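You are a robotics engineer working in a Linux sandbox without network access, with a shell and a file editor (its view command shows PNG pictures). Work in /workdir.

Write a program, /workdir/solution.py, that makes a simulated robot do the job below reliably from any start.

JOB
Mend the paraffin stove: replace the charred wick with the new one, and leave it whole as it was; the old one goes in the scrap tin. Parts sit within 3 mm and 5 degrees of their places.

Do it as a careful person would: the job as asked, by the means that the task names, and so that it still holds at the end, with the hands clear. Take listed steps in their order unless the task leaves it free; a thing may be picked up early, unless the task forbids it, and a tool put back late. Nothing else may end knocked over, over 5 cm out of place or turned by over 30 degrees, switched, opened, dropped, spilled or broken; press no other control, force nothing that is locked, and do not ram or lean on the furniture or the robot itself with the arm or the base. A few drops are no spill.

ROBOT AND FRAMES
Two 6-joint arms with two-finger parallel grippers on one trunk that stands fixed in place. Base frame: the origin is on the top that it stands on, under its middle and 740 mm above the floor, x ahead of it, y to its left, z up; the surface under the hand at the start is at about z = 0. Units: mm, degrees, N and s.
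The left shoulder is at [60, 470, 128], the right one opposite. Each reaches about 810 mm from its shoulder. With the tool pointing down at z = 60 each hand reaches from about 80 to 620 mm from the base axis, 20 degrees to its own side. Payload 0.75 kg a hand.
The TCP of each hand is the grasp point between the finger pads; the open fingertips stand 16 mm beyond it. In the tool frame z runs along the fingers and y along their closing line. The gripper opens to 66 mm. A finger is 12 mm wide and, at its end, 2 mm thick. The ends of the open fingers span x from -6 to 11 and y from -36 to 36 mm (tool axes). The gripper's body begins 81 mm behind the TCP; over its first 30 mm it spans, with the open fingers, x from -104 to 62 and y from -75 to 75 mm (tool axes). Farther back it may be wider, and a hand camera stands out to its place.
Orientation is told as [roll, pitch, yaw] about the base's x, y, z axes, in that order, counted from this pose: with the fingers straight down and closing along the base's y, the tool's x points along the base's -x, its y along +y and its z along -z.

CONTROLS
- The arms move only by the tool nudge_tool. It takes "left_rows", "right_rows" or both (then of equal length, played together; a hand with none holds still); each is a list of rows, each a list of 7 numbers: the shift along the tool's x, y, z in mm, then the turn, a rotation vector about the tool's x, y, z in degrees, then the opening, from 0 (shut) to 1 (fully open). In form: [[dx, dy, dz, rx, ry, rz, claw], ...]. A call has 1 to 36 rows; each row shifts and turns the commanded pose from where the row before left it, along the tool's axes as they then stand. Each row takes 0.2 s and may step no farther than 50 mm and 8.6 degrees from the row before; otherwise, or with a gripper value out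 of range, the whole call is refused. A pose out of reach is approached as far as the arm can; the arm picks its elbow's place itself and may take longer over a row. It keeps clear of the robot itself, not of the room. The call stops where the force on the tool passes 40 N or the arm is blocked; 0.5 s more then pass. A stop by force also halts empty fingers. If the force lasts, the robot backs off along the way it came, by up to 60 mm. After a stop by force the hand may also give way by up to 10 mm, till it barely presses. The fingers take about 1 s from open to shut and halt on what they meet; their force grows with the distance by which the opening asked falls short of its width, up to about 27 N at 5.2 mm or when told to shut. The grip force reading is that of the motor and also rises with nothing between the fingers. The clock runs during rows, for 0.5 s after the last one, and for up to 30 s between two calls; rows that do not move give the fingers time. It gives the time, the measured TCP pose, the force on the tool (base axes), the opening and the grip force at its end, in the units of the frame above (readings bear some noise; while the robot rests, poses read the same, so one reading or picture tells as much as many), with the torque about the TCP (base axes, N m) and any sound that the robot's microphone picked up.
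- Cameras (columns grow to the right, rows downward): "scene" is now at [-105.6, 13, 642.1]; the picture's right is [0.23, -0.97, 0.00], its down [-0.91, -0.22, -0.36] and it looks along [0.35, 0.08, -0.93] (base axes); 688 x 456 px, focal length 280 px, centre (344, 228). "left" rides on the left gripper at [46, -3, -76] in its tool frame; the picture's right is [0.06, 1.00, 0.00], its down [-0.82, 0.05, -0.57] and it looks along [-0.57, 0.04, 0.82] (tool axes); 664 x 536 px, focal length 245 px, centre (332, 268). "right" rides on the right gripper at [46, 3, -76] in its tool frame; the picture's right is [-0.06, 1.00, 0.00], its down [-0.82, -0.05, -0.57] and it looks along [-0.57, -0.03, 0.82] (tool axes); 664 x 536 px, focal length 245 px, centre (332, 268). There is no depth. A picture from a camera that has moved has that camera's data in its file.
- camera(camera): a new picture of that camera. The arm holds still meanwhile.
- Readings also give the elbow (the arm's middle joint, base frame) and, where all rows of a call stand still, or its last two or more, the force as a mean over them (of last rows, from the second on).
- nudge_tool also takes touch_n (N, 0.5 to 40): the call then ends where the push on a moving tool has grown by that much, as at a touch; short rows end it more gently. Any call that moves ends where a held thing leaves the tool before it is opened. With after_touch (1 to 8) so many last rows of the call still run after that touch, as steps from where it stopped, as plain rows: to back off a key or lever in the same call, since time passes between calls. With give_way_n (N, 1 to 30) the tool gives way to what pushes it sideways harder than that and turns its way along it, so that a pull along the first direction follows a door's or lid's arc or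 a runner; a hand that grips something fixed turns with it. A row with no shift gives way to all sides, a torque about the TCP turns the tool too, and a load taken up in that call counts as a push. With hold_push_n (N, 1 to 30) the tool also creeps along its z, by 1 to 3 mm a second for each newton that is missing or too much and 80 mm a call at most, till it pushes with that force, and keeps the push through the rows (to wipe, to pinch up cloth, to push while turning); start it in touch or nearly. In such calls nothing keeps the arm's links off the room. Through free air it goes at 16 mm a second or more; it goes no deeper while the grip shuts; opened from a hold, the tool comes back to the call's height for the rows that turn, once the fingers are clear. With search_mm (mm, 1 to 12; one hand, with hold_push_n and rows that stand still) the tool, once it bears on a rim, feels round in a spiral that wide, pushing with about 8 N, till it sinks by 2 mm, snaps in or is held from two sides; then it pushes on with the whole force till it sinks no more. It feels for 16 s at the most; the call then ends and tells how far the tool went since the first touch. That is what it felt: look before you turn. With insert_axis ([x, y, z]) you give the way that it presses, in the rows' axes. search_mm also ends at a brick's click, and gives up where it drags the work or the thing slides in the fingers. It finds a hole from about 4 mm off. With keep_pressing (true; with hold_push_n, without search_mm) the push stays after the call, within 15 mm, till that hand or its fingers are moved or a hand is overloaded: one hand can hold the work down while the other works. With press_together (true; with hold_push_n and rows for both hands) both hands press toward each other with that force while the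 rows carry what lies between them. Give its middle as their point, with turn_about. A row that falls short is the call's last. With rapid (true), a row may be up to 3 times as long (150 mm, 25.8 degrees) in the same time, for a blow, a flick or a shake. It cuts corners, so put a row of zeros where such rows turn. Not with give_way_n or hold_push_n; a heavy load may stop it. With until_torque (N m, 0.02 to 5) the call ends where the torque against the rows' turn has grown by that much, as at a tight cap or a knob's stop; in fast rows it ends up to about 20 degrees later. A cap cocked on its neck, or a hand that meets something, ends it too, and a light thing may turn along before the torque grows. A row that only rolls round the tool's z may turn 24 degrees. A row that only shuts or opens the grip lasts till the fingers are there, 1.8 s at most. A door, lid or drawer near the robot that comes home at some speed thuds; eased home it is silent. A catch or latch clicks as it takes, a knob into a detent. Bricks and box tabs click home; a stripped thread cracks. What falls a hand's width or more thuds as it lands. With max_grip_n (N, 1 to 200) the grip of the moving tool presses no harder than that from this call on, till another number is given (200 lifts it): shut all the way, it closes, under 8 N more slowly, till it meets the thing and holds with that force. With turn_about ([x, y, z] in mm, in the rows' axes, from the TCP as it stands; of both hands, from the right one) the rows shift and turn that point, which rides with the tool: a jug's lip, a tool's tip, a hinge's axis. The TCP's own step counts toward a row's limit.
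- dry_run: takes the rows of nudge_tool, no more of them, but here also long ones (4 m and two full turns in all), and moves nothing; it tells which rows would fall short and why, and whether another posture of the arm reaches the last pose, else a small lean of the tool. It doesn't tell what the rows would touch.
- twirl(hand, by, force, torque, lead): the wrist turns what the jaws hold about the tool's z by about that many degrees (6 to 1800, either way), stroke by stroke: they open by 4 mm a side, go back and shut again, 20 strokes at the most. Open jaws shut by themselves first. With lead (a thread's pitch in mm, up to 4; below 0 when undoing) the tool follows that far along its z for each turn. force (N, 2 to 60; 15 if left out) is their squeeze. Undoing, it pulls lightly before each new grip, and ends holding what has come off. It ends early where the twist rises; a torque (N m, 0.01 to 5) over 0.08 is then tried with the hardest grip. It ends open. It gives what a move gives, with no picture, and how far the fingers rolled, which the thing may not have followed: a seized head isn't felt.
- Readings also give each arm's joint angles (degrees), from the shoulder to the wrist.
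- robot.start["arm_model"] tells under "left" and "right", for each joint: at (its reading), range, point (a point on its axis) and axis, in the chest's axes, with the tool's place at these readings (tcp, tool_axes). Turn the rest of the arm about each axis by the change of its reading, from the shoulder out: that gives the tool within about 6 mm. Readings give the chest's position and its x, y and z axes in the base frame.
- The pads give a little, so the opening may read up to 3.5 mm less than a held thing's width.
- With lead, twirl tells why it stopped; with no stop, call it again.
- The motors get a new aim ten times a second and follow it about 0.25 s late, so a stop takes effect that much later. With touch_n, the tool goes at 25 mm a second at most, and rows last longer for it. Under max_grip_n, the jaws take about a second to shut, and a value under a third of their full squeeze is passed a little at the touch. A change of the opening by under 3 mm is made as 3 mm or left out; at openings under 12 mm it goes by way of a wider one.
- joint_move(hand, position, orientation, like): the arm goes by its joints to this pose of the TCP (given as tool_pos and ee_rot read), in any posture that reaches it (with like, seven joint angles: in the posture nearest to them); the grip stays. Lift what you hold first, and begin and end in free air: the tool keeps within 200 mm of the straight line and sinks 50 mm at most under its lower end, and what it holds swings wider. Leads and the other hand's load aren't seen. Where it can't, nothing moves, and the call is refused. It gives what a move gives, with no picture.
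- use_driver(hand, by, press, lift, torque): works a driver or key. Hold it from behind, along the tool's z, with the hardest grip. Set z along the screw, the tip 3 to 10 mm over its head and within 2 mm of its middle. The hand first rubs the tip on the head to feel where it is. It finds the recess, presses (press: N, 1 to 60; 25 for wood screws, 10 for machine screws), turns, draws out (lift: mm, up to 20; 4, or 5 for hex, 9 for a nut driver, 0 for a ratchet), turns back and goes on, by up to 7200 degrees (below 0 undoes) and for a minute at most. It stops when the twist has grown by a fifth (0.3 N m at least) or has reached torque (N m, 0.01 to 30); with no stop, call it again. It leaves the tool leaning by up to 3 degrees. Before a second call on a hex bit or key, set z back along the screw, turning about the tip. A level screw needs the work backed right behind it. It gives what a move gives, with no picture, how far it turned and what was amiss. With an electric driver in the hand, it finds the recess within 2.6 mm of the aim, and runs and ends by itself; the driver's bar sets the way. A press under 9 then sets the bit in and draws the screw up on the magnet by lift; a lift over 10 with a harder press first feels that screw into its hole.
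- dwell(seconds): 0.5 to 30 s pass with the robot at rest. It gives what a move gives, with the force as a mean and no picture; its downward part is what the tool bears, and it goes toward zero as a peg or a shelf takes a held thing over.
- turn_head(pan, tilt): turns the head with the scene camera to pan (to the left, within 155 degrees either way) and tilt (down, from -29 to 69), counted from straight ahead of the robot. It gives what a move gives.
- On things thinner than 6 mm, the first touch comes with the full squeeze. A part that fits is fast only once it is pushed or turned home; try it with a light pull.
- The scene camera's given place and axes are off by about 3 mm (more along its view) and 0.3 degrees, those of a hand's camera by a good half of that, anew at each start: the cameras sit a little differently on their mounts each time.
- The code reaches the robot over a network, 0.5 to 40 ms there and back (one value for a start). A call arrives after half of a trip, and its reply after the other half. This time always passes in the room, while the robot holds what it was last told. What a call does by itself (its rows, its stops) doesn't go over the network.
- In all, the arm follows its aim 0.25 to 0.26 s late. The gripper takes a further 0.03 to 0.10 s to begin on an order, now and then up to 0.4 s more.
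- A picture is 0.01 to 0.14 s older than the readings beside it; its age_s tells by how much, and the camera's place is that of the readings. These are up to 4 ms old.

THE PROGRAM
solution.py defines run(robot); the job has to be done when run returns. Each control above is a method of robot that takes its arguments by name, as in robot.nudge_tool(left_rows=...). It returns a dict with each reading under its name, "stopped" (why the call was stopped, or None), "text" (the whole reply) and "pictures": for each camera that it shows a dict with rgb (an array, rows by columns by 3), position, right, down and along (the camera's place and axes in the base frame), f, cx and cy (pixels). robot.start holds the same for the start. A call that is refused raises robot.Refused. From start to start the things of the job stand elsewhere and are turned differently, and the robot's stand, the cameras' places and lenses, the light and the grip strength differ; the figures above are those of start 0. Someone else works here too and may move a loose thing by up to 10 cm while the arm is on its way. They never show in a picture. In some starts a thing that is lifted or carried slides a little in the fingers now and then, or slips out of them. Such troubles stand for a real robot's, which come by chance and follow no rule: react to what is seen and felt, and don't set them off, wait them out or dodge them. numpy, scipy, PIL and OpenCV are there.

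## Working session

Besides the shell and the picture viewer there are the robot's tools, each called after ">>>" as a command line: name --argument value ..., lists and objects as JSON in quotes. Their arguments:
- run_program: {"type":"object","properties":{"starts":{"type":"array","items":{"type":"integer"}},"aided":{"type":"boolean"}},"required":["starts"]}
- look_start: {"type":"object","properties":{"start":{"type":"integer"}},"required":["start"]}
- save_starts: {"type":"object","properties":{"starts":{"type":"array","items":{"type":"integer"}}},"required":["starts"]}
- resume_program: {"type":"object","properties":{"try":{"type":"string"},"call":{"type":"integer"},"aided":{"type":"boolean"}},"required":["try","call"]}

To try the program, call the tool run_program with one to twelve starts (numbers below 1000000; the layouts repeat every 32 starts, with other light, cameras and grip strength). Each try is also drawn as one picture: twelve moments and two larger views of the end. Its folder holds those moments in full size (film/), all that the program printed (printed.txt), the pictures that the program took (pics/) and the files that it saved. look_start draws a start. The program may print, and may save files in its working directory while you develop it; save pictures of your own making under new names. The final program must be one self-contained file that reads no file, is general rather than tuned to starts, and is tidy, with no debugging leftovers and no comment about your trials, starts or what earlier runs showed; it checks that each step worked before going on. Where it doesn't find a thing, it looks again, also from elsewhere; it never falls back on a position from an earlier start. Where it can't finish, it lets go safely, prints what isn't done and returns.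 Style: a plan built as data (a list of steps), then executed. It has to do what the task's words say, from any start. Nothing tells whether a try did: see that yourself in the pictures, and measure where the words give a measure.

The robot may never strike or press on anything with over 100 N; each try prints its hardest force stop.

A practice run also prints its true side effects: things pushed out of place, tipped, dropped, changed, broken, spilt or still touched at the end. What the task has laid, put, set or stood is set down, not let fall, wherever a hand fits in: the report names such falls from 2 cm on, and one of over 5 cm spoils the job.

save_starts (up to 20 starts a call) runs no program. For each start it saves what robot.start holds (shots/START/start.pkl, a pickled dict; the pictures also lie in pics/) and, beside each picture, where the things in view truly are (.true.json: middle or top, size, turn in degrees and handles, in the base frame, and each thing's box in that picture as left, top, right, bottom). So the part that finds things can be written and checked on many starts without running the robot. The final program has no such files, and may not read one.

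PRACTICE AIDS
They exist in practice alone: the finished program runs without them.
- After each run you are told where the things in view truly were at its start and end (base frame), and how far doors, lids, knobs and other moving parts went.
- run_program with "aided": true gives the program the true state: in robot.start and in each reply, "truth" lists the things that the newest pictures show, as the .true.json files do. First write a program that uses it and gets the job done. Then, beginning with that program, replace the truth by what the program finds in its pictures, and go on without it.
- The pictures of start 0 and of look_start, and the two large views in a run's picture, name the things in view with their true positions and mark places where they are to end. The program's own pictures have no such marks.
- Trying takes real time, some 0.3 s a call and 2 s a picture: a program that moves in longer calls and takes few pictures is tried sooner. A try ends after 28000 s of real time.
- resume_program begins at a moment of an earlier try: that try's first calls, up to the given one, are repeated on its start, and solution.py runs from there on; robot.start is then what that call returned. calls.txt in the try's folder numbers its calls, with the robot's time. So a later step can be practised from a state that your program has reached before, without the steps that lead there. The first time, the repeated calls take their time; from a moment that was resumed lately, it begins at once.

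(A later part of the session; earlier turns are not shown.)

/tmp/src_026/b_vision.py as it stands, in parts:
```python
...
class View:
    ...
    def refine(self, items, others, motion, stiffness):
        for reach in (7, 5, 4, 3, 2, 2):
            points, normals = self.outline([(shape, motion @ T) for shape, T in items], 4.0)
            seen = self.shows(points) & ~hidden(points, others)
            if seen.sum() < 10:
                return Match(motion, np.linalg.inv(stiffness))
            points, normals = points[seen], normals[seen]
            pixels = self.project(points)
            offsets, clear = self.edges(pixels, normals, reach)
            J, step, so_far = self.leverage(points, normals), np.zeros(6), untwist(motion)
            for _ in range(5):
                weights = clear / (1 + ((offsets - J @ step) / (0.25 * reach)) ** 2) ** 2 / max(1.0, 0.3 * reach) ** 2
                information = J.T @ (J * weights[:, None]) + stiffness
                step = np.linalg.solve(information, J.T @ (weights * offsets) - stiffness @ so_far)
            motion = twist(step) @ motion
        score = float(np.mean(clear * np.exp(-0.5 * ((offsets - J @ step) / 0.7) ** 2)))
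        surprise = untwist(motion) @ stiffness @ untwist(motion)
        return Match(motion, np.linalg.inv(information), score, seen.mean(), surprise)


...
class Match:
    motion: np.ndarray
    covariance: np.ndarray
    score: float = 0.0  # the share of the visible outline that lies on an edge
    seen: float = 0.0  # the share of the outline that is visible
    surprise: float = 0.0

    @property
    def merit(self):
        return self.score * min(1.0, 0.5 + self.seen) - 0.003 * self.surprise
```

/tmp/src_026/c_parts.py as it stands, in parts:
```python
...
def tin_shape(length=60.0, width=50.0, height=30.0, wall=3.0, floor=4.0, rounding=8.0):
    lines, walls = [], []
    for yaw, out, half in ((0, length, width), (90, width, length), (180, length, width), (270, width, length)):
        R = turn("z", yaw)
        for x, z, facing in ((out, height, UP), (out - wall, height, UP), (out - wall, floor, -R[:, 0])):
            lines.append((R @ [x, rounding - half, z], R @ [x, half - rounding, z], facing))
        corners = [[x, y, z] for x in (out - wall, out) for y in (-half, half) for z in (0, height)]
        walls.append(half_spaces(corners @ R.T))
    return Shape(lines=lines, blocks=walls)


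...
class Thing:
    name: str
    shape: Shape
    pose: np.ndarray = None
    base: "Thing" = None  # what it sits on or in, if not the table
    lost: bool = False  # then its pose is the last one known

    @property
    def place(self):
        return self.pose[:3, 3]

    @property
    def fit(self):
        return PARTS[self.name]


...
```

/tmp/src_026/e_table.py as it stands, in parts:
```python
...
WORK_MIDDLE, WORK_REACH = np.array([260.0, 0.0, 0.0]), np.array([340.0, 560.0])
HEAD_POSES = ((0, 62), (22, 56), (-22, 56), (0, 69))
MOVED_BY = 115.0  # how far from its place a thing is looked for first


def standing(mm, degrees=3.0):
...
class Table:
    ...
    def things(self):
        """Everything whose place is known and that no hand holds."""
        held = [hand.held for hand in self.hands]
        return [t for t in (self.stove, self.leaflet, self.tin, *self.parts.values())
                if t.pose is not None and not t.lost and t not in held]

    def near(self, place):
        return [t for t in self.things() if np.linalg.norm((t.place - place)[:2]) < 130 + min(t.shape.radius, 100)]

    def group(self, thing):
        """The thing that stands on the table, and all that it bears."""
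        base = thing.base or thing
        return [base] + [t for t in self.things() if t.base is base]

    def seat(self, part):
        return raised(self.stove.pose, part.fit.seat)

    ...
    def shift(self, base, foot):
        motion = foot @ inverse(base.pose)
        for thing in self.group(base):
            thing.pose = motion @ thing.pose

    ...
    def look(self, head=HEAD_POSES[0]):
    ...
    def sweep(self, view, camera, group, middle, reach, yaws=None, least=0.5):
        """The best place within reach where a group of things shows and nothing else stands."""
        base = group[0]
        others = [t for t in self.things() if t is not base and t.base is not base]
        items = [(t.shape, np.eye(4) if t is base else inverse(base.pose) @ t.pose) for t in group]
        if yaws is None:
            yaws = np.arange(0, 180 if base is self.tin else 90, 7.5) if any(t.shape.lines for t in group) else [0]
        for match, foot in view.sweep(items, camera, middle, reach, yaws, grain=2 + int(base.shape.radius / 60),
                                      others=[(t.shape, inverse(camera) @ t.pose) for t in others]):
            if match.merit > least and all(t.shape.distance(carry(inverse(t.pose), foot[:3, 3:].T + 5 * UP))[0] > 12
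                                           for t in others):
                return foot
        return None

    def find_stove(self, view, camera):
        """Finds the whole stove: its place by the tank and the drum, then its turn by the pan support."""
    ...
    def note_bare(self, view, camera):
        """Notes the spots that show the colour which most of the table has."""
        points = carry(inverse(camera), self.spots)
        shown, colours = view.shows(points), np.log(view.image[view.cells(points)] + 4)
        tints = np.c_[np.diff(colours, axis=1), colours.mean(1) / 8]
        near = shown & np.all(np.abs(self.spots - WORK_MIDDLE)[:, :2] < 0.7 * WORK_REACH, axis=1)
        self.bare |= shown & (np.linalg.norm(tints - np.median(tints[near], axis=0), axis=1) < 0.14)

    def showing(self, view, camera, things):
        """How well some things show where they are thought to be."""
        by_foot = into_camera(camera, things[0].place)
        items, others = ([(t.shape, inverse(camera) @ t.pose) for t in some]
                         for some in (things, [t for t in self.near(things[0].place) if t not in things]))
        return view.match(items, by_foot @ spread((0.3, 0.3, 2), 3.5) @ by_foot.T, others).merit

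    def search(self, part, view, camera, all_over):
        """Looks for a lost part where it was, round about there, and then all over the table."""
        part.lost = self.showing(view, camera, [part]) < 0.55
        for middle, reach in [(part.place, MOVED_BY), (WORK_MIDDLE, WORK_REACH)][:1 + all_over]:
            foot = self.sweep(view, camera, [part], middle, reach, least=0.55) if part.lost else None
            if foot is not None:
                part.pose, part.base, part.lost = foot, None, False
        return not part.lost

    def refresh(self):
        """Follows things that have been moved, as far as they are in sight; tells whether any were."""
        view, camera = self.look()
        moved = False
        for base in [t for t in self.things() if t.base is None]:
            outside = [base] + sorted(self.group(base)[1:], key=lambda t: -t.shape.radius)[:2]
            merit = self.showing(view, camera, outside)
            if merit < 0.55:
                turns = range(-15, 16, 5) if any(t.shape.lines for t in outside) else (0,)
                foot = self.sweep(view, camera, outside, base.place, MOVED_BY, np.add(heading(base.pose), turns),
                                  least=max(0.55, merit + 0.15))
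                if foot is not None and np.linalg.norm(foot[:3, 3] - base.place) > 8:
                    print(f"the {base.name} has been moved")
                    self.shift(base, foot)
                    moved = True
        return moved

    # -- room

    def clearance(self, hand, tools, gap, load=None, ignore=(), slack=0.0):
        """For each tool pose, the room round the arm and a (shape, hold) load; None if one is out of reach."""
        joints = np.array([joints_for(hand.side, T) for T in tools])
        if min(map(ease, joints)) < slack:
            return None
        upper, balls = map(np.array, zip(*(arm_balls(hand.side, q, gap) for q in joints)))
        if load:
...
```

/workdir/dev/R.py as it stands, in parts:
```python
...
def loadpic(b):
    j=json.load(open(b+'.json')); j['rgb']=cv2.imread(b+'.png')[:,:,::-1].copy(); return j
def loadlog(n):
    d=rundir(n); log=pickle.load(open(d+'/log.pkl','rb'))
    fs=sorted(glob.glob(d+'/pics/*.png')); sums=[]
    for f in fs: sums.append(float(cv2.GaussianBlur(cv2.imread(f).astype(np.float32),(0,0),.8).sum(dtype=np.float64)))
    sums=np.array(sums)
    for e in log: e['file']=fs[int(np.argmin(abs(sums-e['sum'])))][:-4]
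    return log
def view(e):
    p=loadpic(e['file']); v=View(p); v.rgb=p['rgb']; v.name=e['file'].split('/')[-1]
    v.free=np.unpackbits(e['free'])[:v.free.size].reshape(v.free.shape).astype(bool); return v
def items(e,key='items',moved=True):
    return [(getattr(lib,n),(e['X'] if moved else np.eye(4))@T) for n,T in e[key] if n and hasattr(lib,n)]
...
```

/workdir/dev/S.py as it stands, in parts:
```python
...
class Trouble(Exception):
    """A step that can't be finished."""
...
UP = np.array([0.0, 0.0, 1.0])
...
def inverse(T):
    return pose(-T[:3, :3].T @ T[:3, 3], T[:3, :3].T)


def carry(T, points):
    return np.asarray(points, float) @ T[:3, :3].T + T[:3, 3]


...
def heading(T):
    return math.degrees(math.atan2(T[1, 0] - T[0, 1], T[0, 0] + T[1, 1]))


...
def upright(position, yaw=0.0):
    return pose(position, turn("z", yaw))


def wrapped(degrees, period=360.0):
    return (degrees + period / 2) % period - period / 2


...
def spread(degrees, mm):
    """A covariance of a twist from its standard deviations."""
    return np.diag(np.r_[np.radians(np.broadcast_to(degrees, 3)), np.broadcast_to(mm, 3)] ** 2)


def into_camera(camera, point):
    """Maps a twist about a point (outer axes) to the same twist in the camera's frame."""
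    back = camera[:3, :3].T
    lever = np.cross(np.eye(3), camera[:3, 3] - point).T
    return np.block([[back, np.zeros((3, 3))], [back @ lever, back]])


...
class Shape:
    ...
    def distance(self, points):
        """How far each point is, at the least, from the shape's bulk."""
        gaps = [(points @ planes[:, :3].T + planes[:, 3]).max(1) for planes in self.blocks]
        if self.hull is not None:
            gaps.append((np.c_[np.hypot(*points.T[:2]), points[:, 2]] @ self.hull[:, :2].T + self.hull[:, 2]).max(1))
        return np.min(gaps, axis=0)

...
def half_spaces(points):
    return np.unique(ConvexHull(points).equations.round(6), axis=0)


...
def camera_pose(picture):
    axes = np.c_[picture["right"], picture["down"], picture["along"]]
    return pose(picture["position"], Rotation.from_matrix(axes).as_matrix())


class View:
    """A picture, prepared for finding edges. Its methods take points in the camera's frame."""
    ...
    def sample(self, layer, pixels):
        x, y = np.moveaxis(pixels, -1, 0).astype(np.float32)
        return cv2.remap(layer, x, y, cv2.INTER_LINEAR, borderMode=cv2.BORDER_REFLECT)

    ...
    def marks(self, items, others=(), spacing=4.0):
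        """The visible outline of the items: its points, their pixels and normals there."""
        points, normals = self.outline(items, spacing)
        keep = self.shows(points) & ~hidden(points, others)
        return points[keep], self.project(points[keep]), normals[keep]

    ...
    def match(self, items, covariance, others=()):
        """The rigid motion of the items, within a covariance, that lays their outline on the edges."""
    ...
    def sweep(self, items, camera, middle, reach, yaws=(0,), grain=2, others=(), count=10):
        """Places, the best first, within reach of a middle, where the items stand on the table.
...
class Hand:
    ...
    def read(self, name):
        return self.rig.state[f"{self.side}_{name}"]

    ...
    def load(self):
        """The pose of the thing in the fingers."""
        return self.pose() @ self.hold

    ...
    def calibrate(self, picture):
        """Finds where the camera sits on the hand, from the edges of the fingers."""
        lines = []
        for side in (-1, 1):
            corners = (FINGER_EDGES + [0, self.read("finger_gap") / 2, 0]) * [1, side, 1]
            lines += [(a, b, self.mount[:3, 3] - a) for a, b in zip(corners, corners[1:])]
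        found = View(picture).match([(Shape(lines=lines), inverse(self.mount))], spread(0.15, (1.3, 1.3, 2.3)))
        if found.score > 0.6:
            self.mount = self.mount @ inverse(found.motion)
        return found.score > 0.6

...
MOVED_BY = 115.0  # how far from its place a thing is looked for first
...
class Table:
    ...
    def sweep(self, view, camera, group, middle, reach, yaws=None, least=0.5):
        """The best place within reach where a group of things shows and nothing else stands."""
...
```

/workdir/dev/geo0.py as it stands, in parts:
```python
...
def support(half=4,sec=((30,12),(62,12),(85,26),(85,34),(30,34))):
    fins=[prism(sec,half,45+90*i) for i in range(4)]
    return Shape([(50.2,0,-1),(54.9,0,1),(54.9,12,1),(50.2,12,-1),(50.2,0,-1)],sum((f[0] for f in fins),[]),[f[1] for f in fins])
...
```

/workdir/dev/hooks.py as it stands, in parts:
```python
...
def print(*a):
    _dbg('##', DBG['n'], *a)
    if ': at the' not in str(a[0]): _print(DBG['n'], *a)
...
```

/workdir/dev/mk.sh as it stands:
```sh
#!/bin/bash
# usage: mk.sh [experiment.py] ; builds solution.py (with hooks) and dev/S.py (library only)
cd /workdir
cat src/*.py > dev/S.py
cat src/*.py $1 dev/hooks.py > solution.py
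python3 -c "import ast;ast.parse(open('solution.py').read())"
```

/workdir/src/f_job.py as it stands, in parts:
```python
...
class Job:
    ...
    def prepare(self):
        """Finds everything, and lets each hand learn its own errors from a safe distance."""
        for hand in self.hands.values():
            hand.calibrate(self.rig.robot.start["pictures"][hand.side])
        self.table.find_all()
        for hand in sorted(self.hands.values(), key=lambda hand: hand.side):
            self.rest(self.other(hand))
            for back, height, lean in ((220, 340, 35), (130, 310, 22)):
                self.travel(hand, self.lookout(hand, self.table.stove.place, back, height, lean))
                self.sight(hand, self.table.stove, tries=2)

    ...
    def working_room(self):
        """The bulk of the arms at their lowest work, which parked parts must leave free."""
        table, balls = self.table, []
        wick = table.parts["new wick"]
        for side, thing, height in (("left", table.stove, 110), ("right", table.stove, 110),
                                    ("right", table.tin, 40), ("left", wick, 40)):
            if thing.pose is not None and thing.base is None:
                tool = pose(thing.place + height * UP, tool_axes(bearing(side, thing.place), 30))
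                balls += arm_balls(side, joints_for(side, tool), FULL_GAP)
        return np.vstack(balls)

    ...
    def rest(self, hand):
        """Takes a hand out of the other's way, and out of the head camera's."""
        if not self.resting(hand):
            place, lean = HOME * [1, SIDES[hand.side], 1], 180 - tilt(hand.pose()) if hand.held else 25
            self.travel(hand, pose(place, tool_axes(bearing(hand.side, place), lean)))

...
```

View /workdir/pics/a.png

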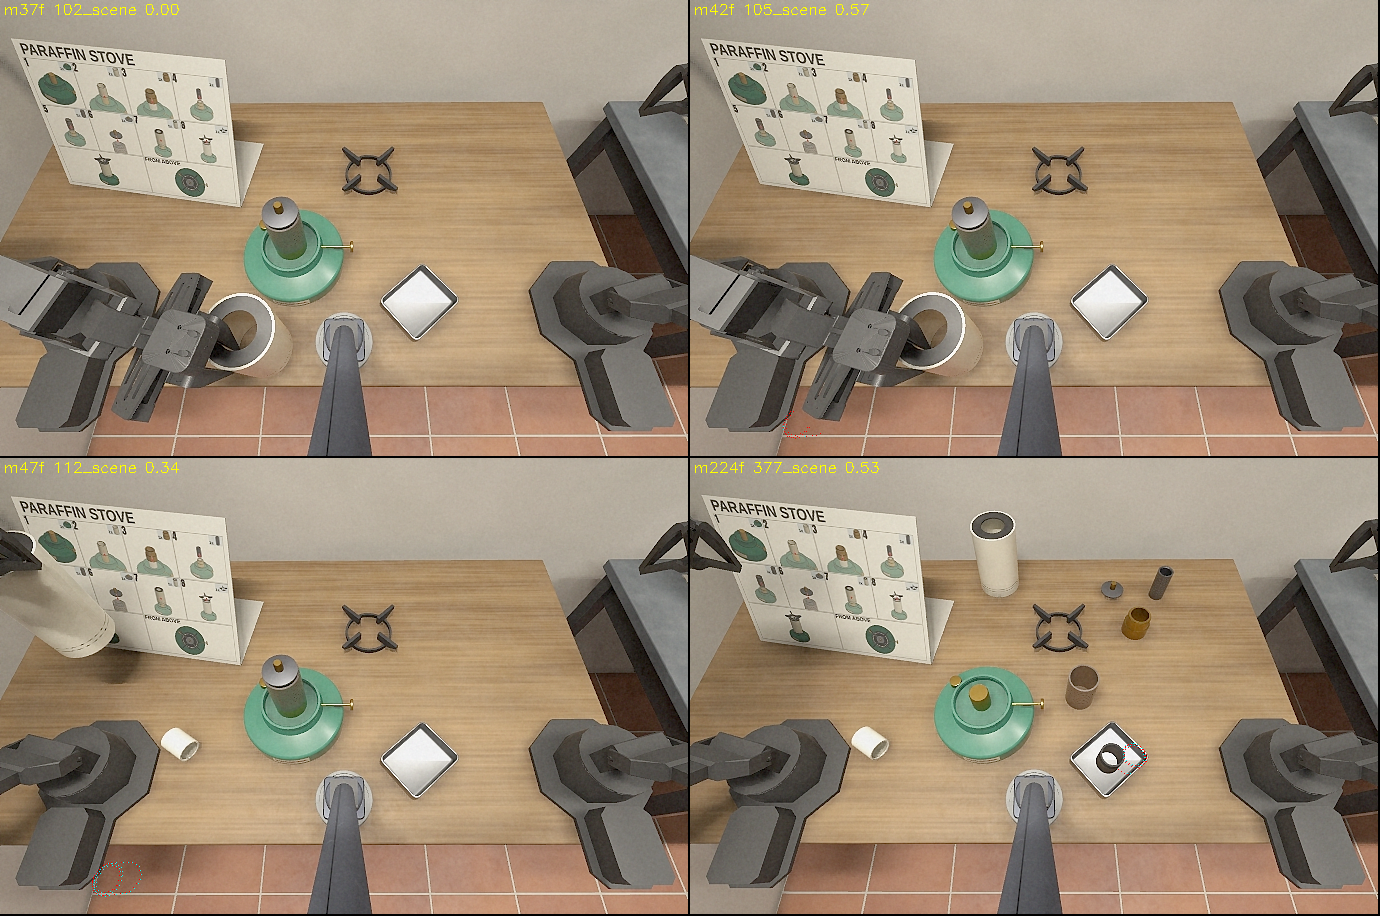

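```bash
cd /workdir/dev && cat > fp.py <<'E'
"""false matches of sweeps in logged scene pictures"""
from R import *
import collections,random,os
random.seed(int(sys.argv[1])); out=[]
runs=[os.path.basename(d) for p in sys.argv[3:] for d in glob.glob(f'/workdir/runs/{p}*') if '6154' not in d]
for rn in runs:
    log=loadlog(rn); by=collections.defaultdict(list)
    for e in log:
        if e['pic'] and e['pic'][1]=='scene': by[e['pic']].append(e)
    for key in random.sample(sorted(by),int(sys.argv[2])):
        es=by[key]; v=view(es[0]); cam=camera_pose(loadpic(es[0]['file']))
        al=[(n,cam@T) for e in es for n,T in e['items']]
        for e in es:
            n,T=e['items'][0]; T=cam@T
            if n in('LEAFLET','TANK') or len(e['items'])>1 or (e['score']<.5 and v.marks(items(e))[0].shape[0]>60): continue
            s=getattr(lib,n); others=[(getattr(lib,m),inverse(cam)@U) for m,U in al if m!=n]
            yaws=np.add(heading(T),range(-15,16,5)) if s.lines else [0]
            for m,foot in v.sweep([(s,np.eye(4))],cam,T[:3,3],MOVED_BY,yaws,grain=2+int(s.radius/60),others=others):
                d=np.linalg.norm((foot-T)[:2,3])
                if d>12:
                    gap=min(getattr(lib,k).distance(carry(inverse(U),foot[:3,3:].T+5*UP))[0] for k,U in al if k!=n)
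                    tin=[np.linalg.norm((U-foot)[:2,3]) for k,U in al if k=='TIN' and n!='TIN']
                    out.append((round(m.merit,2),round(m.score,2),round(m.seen,2),n,foot[:2,3].round().tolist(),round(d),round(gap),round(min(tin+[999])),rn,key[0],e['score']>.5))
pickle.dump(out,open(f'/tmp/fp{sys.argv[1]}.pkl','wb'))
E
(time python3 fp.py 1 6 028) 2>&1 | tail -3 & (python3 fp.py 2 4 027 025) ; wait; python3 - <<'E'
import pickle
o=sorted(pickle.load(open('/tmp/fp1.pkl','rb'))+pickle.load(open('/tmp/fp2.pkl','rb')),reverse=True)
print(len(o))
for x in [x for x in o if x[6]>12][:45]: print(x)
E
```

```text
real	2m33.310s
user	2m27.853s
sys	0m2.647sTraceback (most recent call last):
  File "/workdir/dev/fp.py", line 21, in <module>
    gap=min(getattr(lib,k).distance(carry(inverse(U),foot[:3,3:].T+5*UP))[0] for k,U in al if k!=n)
ValueError: min() iterable argument is empty
Traceback (most recent call last):
  File "<stdin>", line 2, in <module>
FileNotFoundError: [Errno 2] No such file or directory: '/tmp/fp2.pkl'
```

```bash
cd /workdir/dev && sed -i 's/for k,U in al if k!=n)$/for k,U in al+[("TIN",pose((9e3,0,0)))] if k!=n)/' fp.py && (python3 fp.py 2 5 027 & python3 fp.py 3 4 025; wait); cat > fp2.py <<'E'
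import pickle,glob
o=sorted([x for f in glob.glob('/tmp/fp?.pkl') for x in pickle.load(open(f,'rb'))],reverse=True)
print(len(o))
for x in [x for x in o if x[6]>12][:45]: print(*x)
E
python3 fp2.py
```

```text
4659
0.67 0.96 0.2 SPREADER [572.0, -392.0] 189 64 566 025_start28 242 True
0.63 0.81 0.28 COLLAR [591.0, -432.0] 147 21 552 028_start3075 291 True
0.59 0.63 0.45 SPREADER [601.0, -110.0] 157 122 516 028_start10255 594 False
0.57 0.68 0.35 COLLAR [579.0, -354.0] 144 18 550 027_start166 300 True
0.55 0.64 0.36 COLLAR [579.0, -354.0] 144 18 547 027_start166 259 True
0.55 0.55 0.73 OUTER [437.0, -209.0] 176 33 352 028_start10255 409 True
0.54 0.56 0.46 SPREADER [454.0, -143.0] 110 13 367 028_start10255 409 True
0.54 0.54 0.52 WICK [-124.0, 348.0] 140 191 623 028_start4104 100 False
0.54 0.54 0.49 SUPPORT [383.0, -88.0] 18 84 306 028_start10255 624 True
0.53 0.54 0.78 TIN [159.0, -211.0] 14 124 999 025_start22 241 True
0.53 0.54 0.48 SPREADER [454.0, -143.0] 110 13 367 028_start10255 409 True
0.53 0.53 0.85 OUTER [425.0, -192.0] 169 28 392 025_start28 242 True
0.53 0.53 0.85 OUTER [425.0, -193.0] 169 28 392 025_start28 242 True
0.53 0.53 0.75 OUTER [434.0, -193.0] 169 46 262 025_start22 241 True
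0.52 0.52 0.56 OUTER [437.0, -203.0] 177 40 383 028_start11280 410 True
0.51 0.53 0.48 SUPPORT [383.0, -87.0] 18 84 307 028_start10255 132 True
0.51 0.52 0.49 SUPPORT [383.0, -88.0] 18 84 307 028_start10255 197 True
0.51 0.51 0.75 COLLAR [507.0, -302.0] 38 86 474 028_start7180 254 True
0.51 0.51 0.64 SPREADER [338.0, -31.0] 126 18 396 027_start133 124 False
0.5 0.5 1.0 OUTER [321.0, -86.0] 53 25 182 025_start27 305 True
0.5 0.5 0.82 INNER [447.0, -226.0] 57 37 363 028_start10255 409 True
0.5 0.5 0.73 INNER [238.0, -82.0] 184 19 245 025_start28 242 True
0.49 0.6 0.32 INNER [405.0, -184.0] 101 30 349 028_start5129 297 True
0.49 0.49 1.0 OUTER [322.0, -86.0] 54 24 183 025_start27 198 True
0.49 0.49 0.86 COLLAR [525.0, -452.0] 32 100 558 028_start2049 253 True
0.49 0.49 0.79 SPREADER [451.0, -110.0] 127 13 298 025_start22 199 True
0.49 0.49 0.72 SPREADER [447.0, -109.0] 119 13 427 027_start166 259 True
0.48 0.72 0.18 WICK [69.0, 163.0] 117 13 404 025_start20 225 True
0.48 0.61 0.28 SPREADER [386.0, -214.0] 127 72 304 028_start10255 197 False
0.48 0.53 0.41 SPREADER [195.0, -177.0] 97 21 166 028_start2049 401 True
0.48 0.48 1.0 TIN [39.0, -299.0] 107 256 999 028_start2049 133 True
0.48 0.48 1.0 OUTER [433.0, -192.0] 170 47 262 025_start22 199 True
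0.48 0.48 0.95 INNER [188.0, -209.0] 157 36 17 025_start22 241 True
0.48 0.48 0.79 SPREADER [451.0, -110.0] 127 13 298 025_start22 160 True
0.48 0.48 0.78 INNER [446.0, -219.0] 58 28 391 028_start11280 410 False
0.48 0.48 0.54 SPREADER [593.0, -334.0] 154 31 561 027_start166 466 False
0.47 0.67 0.19 INNER [239.0, -188.0] 161 13 190 028_start11280 410 False
0.47 0.47 1.0 TIN [38.0, -298.0] 106 256 999 028_start2049 133 True
0.47 0.47 1.0 TIN [38.0, -299.0] 107 182 999 028_start2049 253 True
0.47 0.47 1.0 INNER [441.0, -184.0] 63 35 408 025_start28 242 True
0.47 0.47 1.0 CHARRED [159.0, -82.0] 82 8781 999 025_start25 373 False
0.47 0.47 0.95 COLLAR [522.0, -538.0] 44 109 588 028_start8205 259 True
0.47 0.47 0.77 SPREADER [458.0, -142.0] 109 15 314 025_start27 198 True
0.47 0.47 0.52 SPREADER [447.0, -318.0] 105 32 293 025_start22 241 True
0.47 0.47 0.49 SUPPORT [389.0, -92.0] 13 89 312 028_start10255 197 True
```

```bash
cd /workdir && python3 - <<'E'
def sub(path, old, new):
    s=open(path).read(); assert s.count(old)==1,(path,old,s.count(old)); open(path,'w').write(s.replace(old,new))
T='src/e_table.py'
sub(T,'''MOVED_BY = 115.0  # how far from its place a thing is looked for first
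''','''MOVED_BY = 115.0  # how far from its place a thing is looked for first
SURE = 0.57  # the merit of a match that clutter doesn't feign
''')
sub(T,'''            if match.merit > least and all(t.shape.distance(carry(inverse(t.pose), foot[:3, 3:].T + 5 * UP))[0] > 12
                                           for t in others):
                return foot
''','''            within = np.all(np.abs(foot[:2, 3] - middle[:2]) < reach + 15)
            vacant = all(t.shape.distance(carry(inverse(t.pose), foot[:3, 3:].T + 5 * UP))[0] > 12 for t in others)
            if match.merit > least and match.seen > 0.6 and within and vacant:
                return foot
''')
s=open(T).read()
a=s.index('    def showing'); b=s.index('    # -- room')
s=s[:a]+'''    def showing(self, view, camera, things):
        """The match of some things where they are thought to be."""
        by_foot = into_camera(camera, things[0].place)
        items, others = ([(t.shape, inverse(camera) @ t.pose) for t in some]
                         for some in (things, [t for t in self.near(things[0].place) if t not in things]))
        return view.match(items, by_foot @ spread((0.3, 0.3, 2), 3.5) @ by_foot.T, others)

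    def search(self, part, view, camera, all_over):
        """Looks for a lost part where it was, round about there, and then all over the table."""
        there = self.showing(view, camera, [part])
        part.lost = there.merit < SURE or there.seen < 0.6
        for middle, reach in [(part.place, MOVED_BY), (WORK_MIDDLE, WORK_REACH + 100)][:1 + all_over]:
            foot = self.sweep(view, camera, [part], middle, reach, least=SURE) if part.lost else None
            if foot is not None:
                part.pose, part.base, part.lost = foot, None, False
        return not part.lost

    def refresh(self):
        """Follows things that have been moved, as far as they are in sight; tells whether any were."""
        view, camera = self.look()
        moved = False
        for base in [t for t in self.things() if t.base is None]:
            outside = [base] + sorted(self.group(base)[1:], key=lambda t: -t.shape.radius)[:2]
            there = self.showing(view, camera, outside)
            if there.merit < SURE:
                turns = range(-15, 16, 5) if any(t.shape.lines for t in outside) else (0,)
                least = max(SURE, there.merit + 0.15) + 0.05 * (there.seen < 0.6)
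                foot = self.sweep(view, camera, outside, base.place, MOVED_BY, np.add(heading(base.pose), turns), least)
                if foot is not None and np.linalg.norm(foot[:3, 3] - base.place) > 8:
                    print(f"the {base.name} has been moved")
                    self.shift(base, foot)
                    moved = True
        return moved

'''+s[b:]
open(T,'w').write(s)
sub('src/c_parts.py','''    lines, walls = [], []
''','''    lines = []
    walls = [half_spaces(np.array([[x, y, z] for x in (-length, length) for y in (-width, width) for z in (0, floor)]))]
''')
E
sed -n '/def find_stove/,/def note_bare/p' src/e_table.py; ls dev; ls shots | wc -l; ls shots/0 shots/0/pics
```

```text
    def find_stove(self, view, camera):
        """Finds the whole stove: its place by the tank and the drum, then its turn by the pan support."""
        self.stove.pose = np.eye(4)
        for part in self.parts.values():
            if part.name != "new wick":
                part.base, part.pose = self.stove, self.seat(part)
        outside = [self.stove, self.parts["drum"], self.parts["pan support"]]
        foot = self.sweep(view, camera, outside[:2], WORK_MIDDLE, WORK_REACH)
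        if foot is not None:
            foot = self.sweep(view, camera, outside, foot[:3, 3], 1)
        if foot is not None:
            self.shift(self.stove, upright(foot[:3, 3], wrapped(heading(foot), 90)))
        return foot is not None

    def find_all(self):
        """Finds the whole stove and the things round it, and where the table is bare."""
        stove_found, loose = False, [self.leaflet, self.tin, self.parts["new wick"]]
        for head in HEAD_POSES:
            view, camera = self.look(head)
            stove_found = stove_found or self.find_stove(view, camera)
            for thing in loose:
                if stove_found and thing.pose is None:
                    yaws = np.arange(-90, 91, 4) if thing is self.leaflet else None
                    thing.pose = self.sweep(view, camera, [thing], WORK_MIDDLE, WORK_REACH, yaws)
            self.note_bare(view, camera)
            if all(thing.pose is not None for thing in loose):
                return
        missing = [t.name for t in loose[1:] if t.pose is None] if stove_found else ["stove"]
        if missing:
            raise Trouble("can't find the " + " or the ".join(missing))

    def note_bare(self, view, camera):
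J.py
L.py
P.py
R.py
S.py
ba.py
base0.py
e1.py
e2.py
e2a.py
e3.py
fin.py
fp.py
fp2.py
geo0.py
hooks.py
j1.py
j2.py
j3.py
j4.py
kin.py
lib0.py
mk.sh
ov.py
sc.py
sheet.py
t1.py
t10.py
t11.py
t12.py
t13.py
t14.py
t15.py
t16.py
t17.py
t18.py
t19.py
t2.py
t3.py
t4.py
t5.py
t6.py
t7.py
t8.py
t9.py
tools0.py
vis0.py
x0.py
x1.py
x2.py
x3.py
x4.py
32
shots/0:
pics
start.pkl

shots/0/pics:
000_left.json
000_left.png
000_left.true.json
000_right.json
000_right.png
000_right.true.json
000_scene.json
000_scene.png
000_scene.true.json
```

```bash
cd /workdir && python3 - <<'E'
def sub(path, old, new):
    s=open(path).read(); assert s.count(old)==1,(path,old,s.count(old)); open(path,'w').write(s.replace(old,new))
T='src/e_table.py'; J='src/f_job.py'
s=open(T).read()
a=s.index('    def find_stove'); b=s.index('    def note_bare')
s=s[:a]+'''    def find_stove(self, view, camera):
        """Finds the whole stove: its place by the tank and the drum, then its turn by the pan support."""
        self.stove.pose, fitted = np.eye(4), [part for part in self.parts.values() if part.name != "new wick"]
        for part in fitted:
            part.base, part.pose = self.stove, self.seat(part)
        outside = [self.stove, self.parts["drum"], self.parts["pan support"]]
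        foot = self.sweep(view, camera, outside[:2], WORK_MIDDLE, WORK_REACH)
        if foot is not None:
            foot = self.sweep(view, camera, outside, foot[:3, 3], 1)
        if foot is not None:
            for thing in (self.stove, *fitted):
                thing.lost = False
            self.shift(self.stove, upright(foot[:3, 3], wrapped(heading(foot), 90)))

    def find_all(self):
        """Finds the whole stove, the things round it, and where the table is bare; gives what is missing."""
        loose = [self.leaflet, self.tin, self.parts["new wick"]]
        for head in HEAD_POSES:
            view, camera = self.look(head)
            self.note_bare(view, camera)
            if self.stove.lost:
                self.find_stove(view, camera)
            for thing in loose:
                if thing.lost and not self.stove.lost:
                    yaws = np.arange(-90, 91, 4) if thing is self.leaflet else None
                    thing.pose = self.sweep(view, camera, [thing], WORK_MIDDLE, WORK_REACH, yaws)
                    thing.lost = thing.pose is None
            if not any(thing.lost for thing in loose):
                break
        return [thing for thing in (self.stove, *loose) if thing.lost]

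'''+s[b:]
open(T,'w').write(s)
sub(T,'''        return [t for t in (self.stove, self.leaflet, self.tin, *self.parts.values())
                if t.pose is not None and not t.lost and t not in held]''','''        return [t for t in (self.stove, self.leaflet, self.tin, *self.parts.values()) if not t.lost and t not in held]''')
sub('src/c_parts.py','    lost: bool = False  # then its pose is the last one known','    lost: bool = True  # then its pose, if any, is the last one known')
sub(J,'''        self.table.find_all()
        for hand in sorted''','''        if self.table.find_all():
            for hand in self.hands.values():
                self.rest(hand)
            missing = [thing.name for thing in self.table.find_all() if thing is not self.table.leaflet]
            if missing:
                raise Trouble("can't find the " + " or the ".join(missing))
        for hand in sorted''')
sub(J,'            if thing.pose is not None and thing.base is None:','            if thing.base is None:')
E
bash dev/mk.sh dev/x0.py; cat > dev/t20.py <<'E'
"""initial detection on saved starts"""
from R import *
import time
class Rb:
    class Refused(Exception): pass
    def __init__(s,st): s.start=st
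    def turn_head(s,**k): return s.start
    def camera(s,camera): return s.start
_sw=View.sweep; last=[]
def sw(self,*a,**k):
    r=_sw(self,*a,**k); last.append(r); return r
View.sweep=sw
lib.HEAD_POSES=lib.HEAD_POSES[:1]
for n in sys.argv[1:]:
    st=pickle.load(open(f'/workdir/shots/{n}/start.pkl','rb')); j=Job(Rb(st)); last.clear(); miss=j.table.find_all()
    tr={t['name']:t for t in (lambda x:x['things'] if isinstance(x,dict) else x)(json.load(open(f'/workdir/shots/{n}/pics/000_scene.true.json')))}
    o=[]
    for k,t in (('stove drum',j.table.stove),('leaflet',j.table.leaflet),('stove scrap',j.table.tin),('new wick',j.table.parts['new wick'])):
        o.append('-' if t.lost or k not in tr else f"{np.linalg.norm(t.place[:2]-(tr[k].get('centre') or tr[k].get('top'))[:2]):.0f}")
    print(n,[t.name for t in miss],o,[f'{r[0][0].merit:.2f}/{r[0][0].seen:.2f}' for r in last])
E
cd dev; (python3 t20.py $(seq 0 15) > /tmp/a & python3 t20.py $(seq 16 31) > /tmp/b; wait); cat /tmp/a /tmp/b
```

```text
0 [] ['3', '5', '5', '5'] ['0.66/1.00', '0.75/1.00', '0.67/0.76', '0.63/1.00', '0.67/1.00']
1 [] ['2', '3', '3', '1'] ['0.77/1.00', '0.85/1.00', '0.72/0.61', '0.76/1.00', '0.79/1.00']
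2 ['leaflet'] ['3', '-', '1', '3'] ['0.73/1.00', '0.80/1.00', '0.90/0.60', '0.68/1.00', '0.76/1.00']
3 [] ['2', '2', '7', '2'] ['0.75/1.00', '0.85/1.00', '0.97/0.61', '0.68/1.00', '0.83/1.00']
4 [] ['0', '5', '6', '4'] ['0.69/1.00', '0.75/1.00', '0.92/0.89', '0.73/1.00', '0.74/1.00']
5 [] ['2', '4', '3', '2'] ['0.75/1.00', '0.82/1.00', '0.75/0.67', '0.69/1.00', '0.76/1.00']
6 [] ['7', '8', '11', '7'] ['0.67/1.00', '0.76/1.00', '0.74/0.68', '0.67/1.00', '0.76/1.00']
7 [] ['4', '8', '0', '9'] ['0.61/1.00', '0.69/1.00', '0.81/0.94', '0.68/1.00', '0.69/1.00']
8 [] ['4', '7', '4', '4'] ['0.67/1.00', '0.76/1.00', '0.80/0.83', '0.70/1.00', '0.80/1.00']
9 [] ['5', '7', '4', '5'] ['0.73/1.00', '0.82/1.00', '0.84/0.90', '0.70/1.00', '0.76/1.00']
10 [] ['7', '6', '7', '4'] ['0.72/1.00', '0.79/1.00', '0.84/0.82', '0.70/1.00', '0.72/1.00']
11 [] ['3', '9', '4', '4'] ['0.75/1.00', '0.85/1.00', '0.89/0.81', '0.68/1.00', '0.73/1.00']
12 ['leaflet'] ['2', '-', '3', '3'] ['0.74/1.00', '0.82/1.00', '0.84/0.57', '0.59/1.00', '0.78/1.00']
13 [] ['5', '7', '6', '4'] ['0.68/1.00', '0.78/1.00', '0.77/0.85', '0.67/1.00', '0.72/1.00']
14 [] ['3', '8', '2', '5'] ['0.75/1.00', '0.83/1.00', '0.82/0.63', '0.68/1.00', '0.79/1.00']
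15 ['leaflet'] ['1', '-', '5', '1'] ['0.73/1.00', '0.81/1.00', '0.84/0.59', '0.65/1.00', '0.82/1.00']
16 [] ['4', '7', '3', '6'] ['0.76/1.00', '0.83/1.00', '0.67/0.74', '0.76/1.00', '0.69/1.00']
17 [] ['3', '3', '5', '4'] ['0.73/1.00', '0.81/1.00', '0.78/0.93', '0.69/1.00', '0.71/1.00']
18 [] ['5', '8', '7', '5'] ['0.71/1.00', '0.80/1.00', '0.78/0.77', '0.67/1.00', '0.73/1.00']
19 [] ['5', '7', '10', '4'] ['0.67/1.00', '0.78/1.00', '0.78/0.62', '0.64/1.00', '0.71/1.00']
20 [] ['1', '2', '4', '3'] ['0.67/1.00', '0.80/1.00', '0.78/0.85', '0.68/1.00', '0.74/1.00']
21 [] ['7', '8', '10', '10'] ['0.73/1.00', '0.82/1.00', '0.69/0.72', '0.64/1.00', '0.68/1.00']
22 [] ['3', '6', '3', '5'] ['0.74/1.00', '0.80/1.00', '0.77/0.75', '0.68/1.00', '0.81/1.00']
23 [] ['1', '4', '3', '3'] ['0.69/1.00', '0.75/1.00', '0.69/0.79', '0.68/1.00', '0.73/1.00']
24 [] ['3', '3', '5', '4'] ['0.67/1.00', '0.76/1.00', '0.83/0.88', '0.66/1.00', '0.67/1.00']
25 [] ['3', '5', '4', '3'] ['0.68/1.00', '0.78/1.00', '0.84/0.92', '0.67/1.00', '0.76/1.00']
26 [] ['3', '4', '3', '3'] ['0.68/1.00', '0.76/1.00', '0.83/0.99', '0.64/1.00', '0.66/1.00']
27 [] ['2', '4', '3', '3'] ['0.73/1.00', '0.83/1.00', '0.80/0.75', '0.66/1.00', '0.78/1.00']
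28 [] ['3', '4', '1', '3'] ['0.65/1.00', '0.73/1.00', '0.83/0.82', '0.70/1.00', '0.68/1.00']
29 [] ['1', '3', '7', '2'] ['0.65/1.00', '0.76/1.00', '0.72/0.88', '0.66/1.00', '0.73/1.00']
30 [] ['2', '4', '3', '3'] ['0.71/1.00', '0.80/1.00', '0.83/0.80', '0.73/1.00', '0.70/1.00']
31 [] ['2', '5', '4', '3'] ['0.76/1.00', '0.85/1.00', '0.83/0.73', '0.69/1.00', '0.76/1.00']
```

```bash
cd /workdir && python3 - <<'E'
def sub(path, old, new):
    s=open(path).read(); assert s.count(old)==1,(path,old,s.count(old)); open(path,'w').write(s.replace(old,new))
T='src/e_table.py'; V='src/b_vision.py'
sub(V,'''        return Match(motion, np.linalg.inv(information), score, seen.mean(), surprise)''','''        return Match(motion, np.linalg.inv(information), score, seen.mean(), surprise, len(points))''')
sub(V,'''    surprise: float = 0.0

''','''    surprise: float = 0.0
    marks: int = 0  # how many points of the outline are visible

    @property
    def telling(self):
        """Whether so much is visible that chance doesn't make the score."""
        return self.seen > 0.6 or self.marks > 120

''')
sub(T,'match.merit > least and match.seen > 0.6 and','match.merit > least and match.telling and')
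sub(T,'there.merit < SURE or there.seen < 0.6','there.merit < SURE or not there.telling')
sub(T,'least = max(SURE, there.merit + 0.15) + 0.05 * (there.seen < 0.6)','least = max(SURE if there.telling else SURE + 0.05, there.merit + 0.15)')
E
bash dev/mk.sh dev/x0.py; cd dev; sed -i "s|{r\[0\]\[0\].seen:.2f}|{r[0][0].seen:.2f}/{r[0][0].marks}|" t20.py;  (python3 t20.py 2 12 > /tmp/a & python3 t20.py 15 1 > /tmp/b; wait); cat /tmp/a /tmp/b; cd ..; grep -n -E "^(==|##)|SPR sc|SUP sc" runs/028_start10255/debug.txt | sed -n '/== 59/,$p' | cut -c1-170 | head -70
```

```text
2 ['leaflet'] ['3', '-', '1', '3'] ['0.73/1.00/315', '0.80/1.00/474', '0.90/0.60/95', '0.68/1.00/106', '0.76/1.00/55']
12 ['leaflet'] ['2', '-', '3', '3'] ['0.74/1.00/339', '0.82/1.00/508', '0.84/0.57/97', '0.59/1.00/119', '0.78/1.00/57']
15 ['leaflet'] ['1', '-', '5', '1'] ['0.73/1.00/322', '0.81/1.00/484', '0.84/0.59/99', '0.65/1.00/113', '0.82/1.00/55']
1 [] ['2', '3', '3', '1'] ['0.77/1.00/313', '0.85/1.00/468', '0.72/0.61/103', '0.76/1.00/116', '0.79/1.00/52']
549:== 594 flame spreader->stove right cost 0.5 lean 30 az 11 -4 from [ 601. -110.    0.] goal [173.6 104.6 187. ] yaw -0
551:        m298 (596, 'right') SPR sc 0.13 seen 1.00 sur 3.1 rot 0.1 d [-2.79  3.61  5.88]
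552:## 596 flame spreader: it isn't in its place
560:        m303 (601, 'scene') SUP sc 0.70 seen 0.57 sur 0.4 rot 0.0 d [-1.38  1.56  0.67]
561:        m304 (602, 'scene') SPR sc 0.22 seen 1.00 sur 0.1 rot 0.0 d [ 0.71 -0.94 -0.44]
562:== 602 flame spreader->stove right cost 1.8 lean 30 az 48 -4 from [ 510. -239.    0.] goal [173.6 104.6 187. ] yaw -0
564:        m305 (604, 'right') SPR sc 0.83 seen 1.00 sur 8.1 rot 0.4 d [1.79 5.62 2.69]
565:        m306 (604, 'right') SPR sc 0.83 seen 1.00 sur 0.0 rot 0.1 d [-0.03  0.06 -0.08]
567:        m307 (607, 'right') SPR sc 0.81 seen 1.00 sur 0.1 rot 0.0 d [-0.3   0.03 -0.18]
568:        m308 (607, 'right') SPR sc 0.81 seen 1.00 sur 0.0 rot 0.0 d [-0.01  0.    0.01]
570:        m309 (610, 'right') SPR sc 0.82 seen 0.86 sur 0.5 rot 0.0 d [-0.19  0.47 -0.09]
573:        m310 (616, 'right') SPR sc 0.25 seen 0.80 sur 19.7 rot 0.7 d [-0.93 -5.85 -2.43]
574:        m311 (616, 'right') SPR sc 0.77 seen 0.93 sur 7.0 rot 0.3 d [ -1.36 -14.28   6.62]
576:## 617    !! call 617 stopped: stopped in row 1 (right hand): the held thing left the tool; the commanded pose is now the measured one
577:## 617 flame spreader: the right hand was stopped: stopped in row 1 (right hand): the held thing left the tool; the commanded pose is now the measured one
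579:## 619 the flame spreader has slipped out
581:        m312 (621, 'right') SPR sc 0.81 seen 1.00 sur 0.3 rot 0.0 d [-0.45  0.43 -0.07]
587:        m316 (624, 'scene') SPR sc 0.79 seen 1.00 sur 1.0 rot 0.0 d [ 3.42 -0.45 -0.9 ]
589:        m318 (624, 'scene') SUP sc 0.69 seen 0.57 sur 0.4 rot 0.1 d [-1.19  1.69  0.66]
590:== 624 flame spreader->stove right cost 2.7 lean 30 az 47 -4 from [ 513. -235.   -0.] goal [173.6 104.6 187. ] yaw -0
592:        m319 (626, 'right') SPR sc 0.84 seen 1.00 sur 0.6 rot 0.0 d [-0.13  0.57 -0.11]
593:        m320 (626, 'right') SPR sc 0.84 seen 1.00 sur 0.0 rot 0.0 d [-0.01  0.05 -0.06]
595:        m321 (630, 'right') SPR sc 0.81 seen 1.00 sur 0.2 rot 0.1 d [-0.28  0.17 -0.21]
596:        m322 (630, 'right') SPR sc 0.82 seen 1.00 sur 0.0 rot 0.1 d [-0.02  0.    0.03]
598:        m323 (634, 'right') SPR sc 0.82 seen 0.85 sur 0.1 rot 0.0 d [-0.13  0.24  0.13]
601:        m324 (638, 'right') SPR sc 0.85 seen 0.70 sur 0.0 rot 0.1 d [0.14 0.07 0.19]
604:        m325 (640, 'right') SPR sc 0.85 seen 0.70 sur 0.0 rot 0.3 d [ 0.01 -0.02  0.18]
608:        m327 (648, 'right') SPR sc 0.85 seen 0.70 sur 0.0 rot 0.1 d [ 0.01 -0.   -0.13]
611:        m329 (651, 'right') SPR sc 0.87 seen 0.70 sur 0.0 rot 0.1 d [ 0.02 -0.02  0.  ]
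616:        m331 (655, 'right') SPR sc 0.84 seen 0.70 sur 0.0 rot 0.0 d [-0.    0.02 -0.1 ]
620:        m333 (658, 'right') SPR sc 0.84 seen 0.70 sur 0.0 rot 0.1 d [ 0.   -0.03 -0.07]
628:        m336 (664, 'right') SPR sc 0.83 seen 1.00 sur 0.4 rot 0.4 d [-0.91  0.21  0.86]
630:## 664 flame spreader: at the stove
635:        m341 (665, 'scene') SUP sc 0.66 seen 0.18 sur 0.4 rot 0.4 d [-1.7   1.28  0.24]
637:== 666 drum->stove left cost 0.1 lean 35 az 0 3 from [250. -90.  -0.] goal [173.6 104.6  72. ] yaw -0
653:        m348 (685, 'right') TAN+WIC+COL+INN+OUT+SPR sc 0.73 seen 1.00 sur 2.7 rot 0.5 d [-3.22 -1.07 -0.23]
655:        m350 (687, 'right') TAN+WIC+COL+INN+OUT+SPR sc 0.71 seen 1.00 sur 9.4 rot 0.2 d [-1.2  -0.8  -1.23]
660:        m353 (693, 'right') TAN+WIC+COL+INN+OUT+SPR sc 0.75 seen 0.52 sur 3.1 rot 0.2 d [0.85 0.3  0.74]
665:        m356 (702, 'right') TAN+WIC+COL+INN+OUT+SPR sc 0.78 seen 0.44 sur 0.6 rot 0.1 d [ 0.06 -0.21  0.19]
671:        m359 (708, 'right') TAN+WIC+COL+INN+OUT+SPR sc 0.80 seen 0.42 sur 0.8 rot 0.1 d [ 0.01 -0.34  0.16]
676:        m362 (714, 'right') TAN+WIC+COL+INN+OUT+SPR sc 0.81 seen 0.42 sur 0.6 rot 0.1 d [-0.    0.11  0.41]
683:        m364 (721, 'left') TAN+WIC+COL+INN+OUT+SPR sc 0.79 seen 0.09 sur 1.0 rot 0.4 d [-0.93  1.1   0.84]
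686:## 721 drum: at the stove
690:        m369 (722, 'scene') SUP sc 0.71 seen 0.33 sur 0.3 rot 0.3 d [-0.65  1.52  0.36]
692:== 723 pan support->stove right cost 3.0 lean 30 az 3 -29 from [401. -89.   0.] goal [173.6 104.6 232. ] yaw -0
694:        m370 (725, 'right') SUP sc 0.89 seen 0.70 sur 3.8 rot 0.4 d [4.25 2.63 1.46]
695:        m371 (725, 'right') SUP sc 0.89 seen 0.70 sur 0.0 rot 0.0 d [-0.    0.01 -0.01]
697:        m372 (728, 'right') SUP sc 0.87 seen 0.66 sur 0.2 rot 0.1 d [0.16 0.33 0.1 ]
698:        m373 (728, 'right') SUP sc 0.87 seen 0.66 sur 0.0 rot 0.0 d [-0.  0. -0.]
700:        m374 (731, 'right') SUP sc 0.84 seen 0.64 sur 0.7 rot 0.1 d [-0.16  0.41 -0.21]
703:        m375 (738, 'right') SUP sc 0.86 seen 0.57 sur 0.0 rot 0.1 d [-0.13  0.08  0.12]
705:## 739    !! call 739 stopped: stopped in row 6 (right hand): the held thing left the tool; the commanded pose is now the measured one
706:## 739 pan support: the right hand was stopped: stopped in row 6 (right hand): the held thing left the tool; the commanded pose is now the measured one
708:## 741 the pan support has slipped out
710:        m376 (743, 'right') SUP sc 0.90 seen 0.63 sur 16.2 rot 1.9 d [-32.61   0.44  -1.11]
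716:        m380 (746, 'scene') SUP sc 0.75 seen 1.00 sur 0.9 rot 0.3 d [ 3.16 -0.69  0.16]
717:== 746 pan support->stove right cost 3.0 lean 30 az 0 -29 from [388. -77.  -0.] goal [173.6 104.6 232. ] yaw -0
719:        m381 (748, 'right') SUP sc 0.89 seen 0.73 sur 0.6 rot 0.2 d [-1.19  1.28  1.34]
720:        m382 (748, 'right') SUP sc 0.89 seen 0.73 sur 0.0 rot 0.0 d [-0.    0.01 -0.  ]
722:        m383 (751, 'right') SUP sc 0.89 seen 0.68 sur 0.1 rot 0.1 d [-0.08  0.16 -0.1 ]
723:        m384 (751, 'right') SUP sc 0.89 seen 0.68 sur 0.0 rot 0.0 d [-0.  0. -0.]
725:        m385 (754, 'right') SUP sc 0.85 seen 0.65 sur 0.3 rot 0.1 d [-0.49  0.21  0.2 ]
728:        m386 (759, 'right') SUP sc 0.86 seen 0.58 sur 0.0 rot 0.1 d [-0.14  0.03 -0.05]
731:        m387 (761, 'right') SUP sc 0.81 seen 0.58 sur 0.0 rot 0.2 d [ 0.03  0.01 -0.14]
735:        m389 (764, 'right') SUP sc 0.84 seen 0.58 sur 0.0 rot 0.0 d [ 0.04 -0.01  0.08]
740:        m391 (769, 'right') SUP sc 0.82 seen 0.58 sur 0.0 rot 0.1 d [-0.01 -0.06  0.01]
744:        m393 (771, 'right') SUP sc 0.82 seen 0.58 sur 0.0 rot 0.1 d [-0.    0.03  0.02]
752:        m396 (777, 'right') SUP sc 0.84 seen 0.67 sur 0.1 rot 0.2 d [ 0.66 -0.01  0.33]
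754:## 777 pan support: at the stove
```

```bash
cd /workdir && sed -i 's/self.marks > 120/self.marks > 75/' src/b_vision.py && bash dev/mk.sh dev/x0.py && cd dev && (python3 t20.py 2 12 > /tmp/a & python3 t20.py 15 > /tmp/b; wait); cat /tmp/a /tmp/b
```

```text
2 [] ['3', '10', '1', '3'] ['0.73/1.00/315', '0.80/1.00/474', '0.90/0.60/95', '0.68/1.00/106', '0.76/1.00/55']
12 [] ['2', '4', '3', '3'] ['0.74/1.00/339', '0.82/1.00/508', '0.84/0.57/97', '0.59/1.00/119', '0.78/1.00/57']
15 [] ['1', '1', '5', '1'] ['0.73/1.00/322', '0.81/1.00/484', '0.84/0.59/99', '0.65/1.00/113', '0.82/1.00/55']
```

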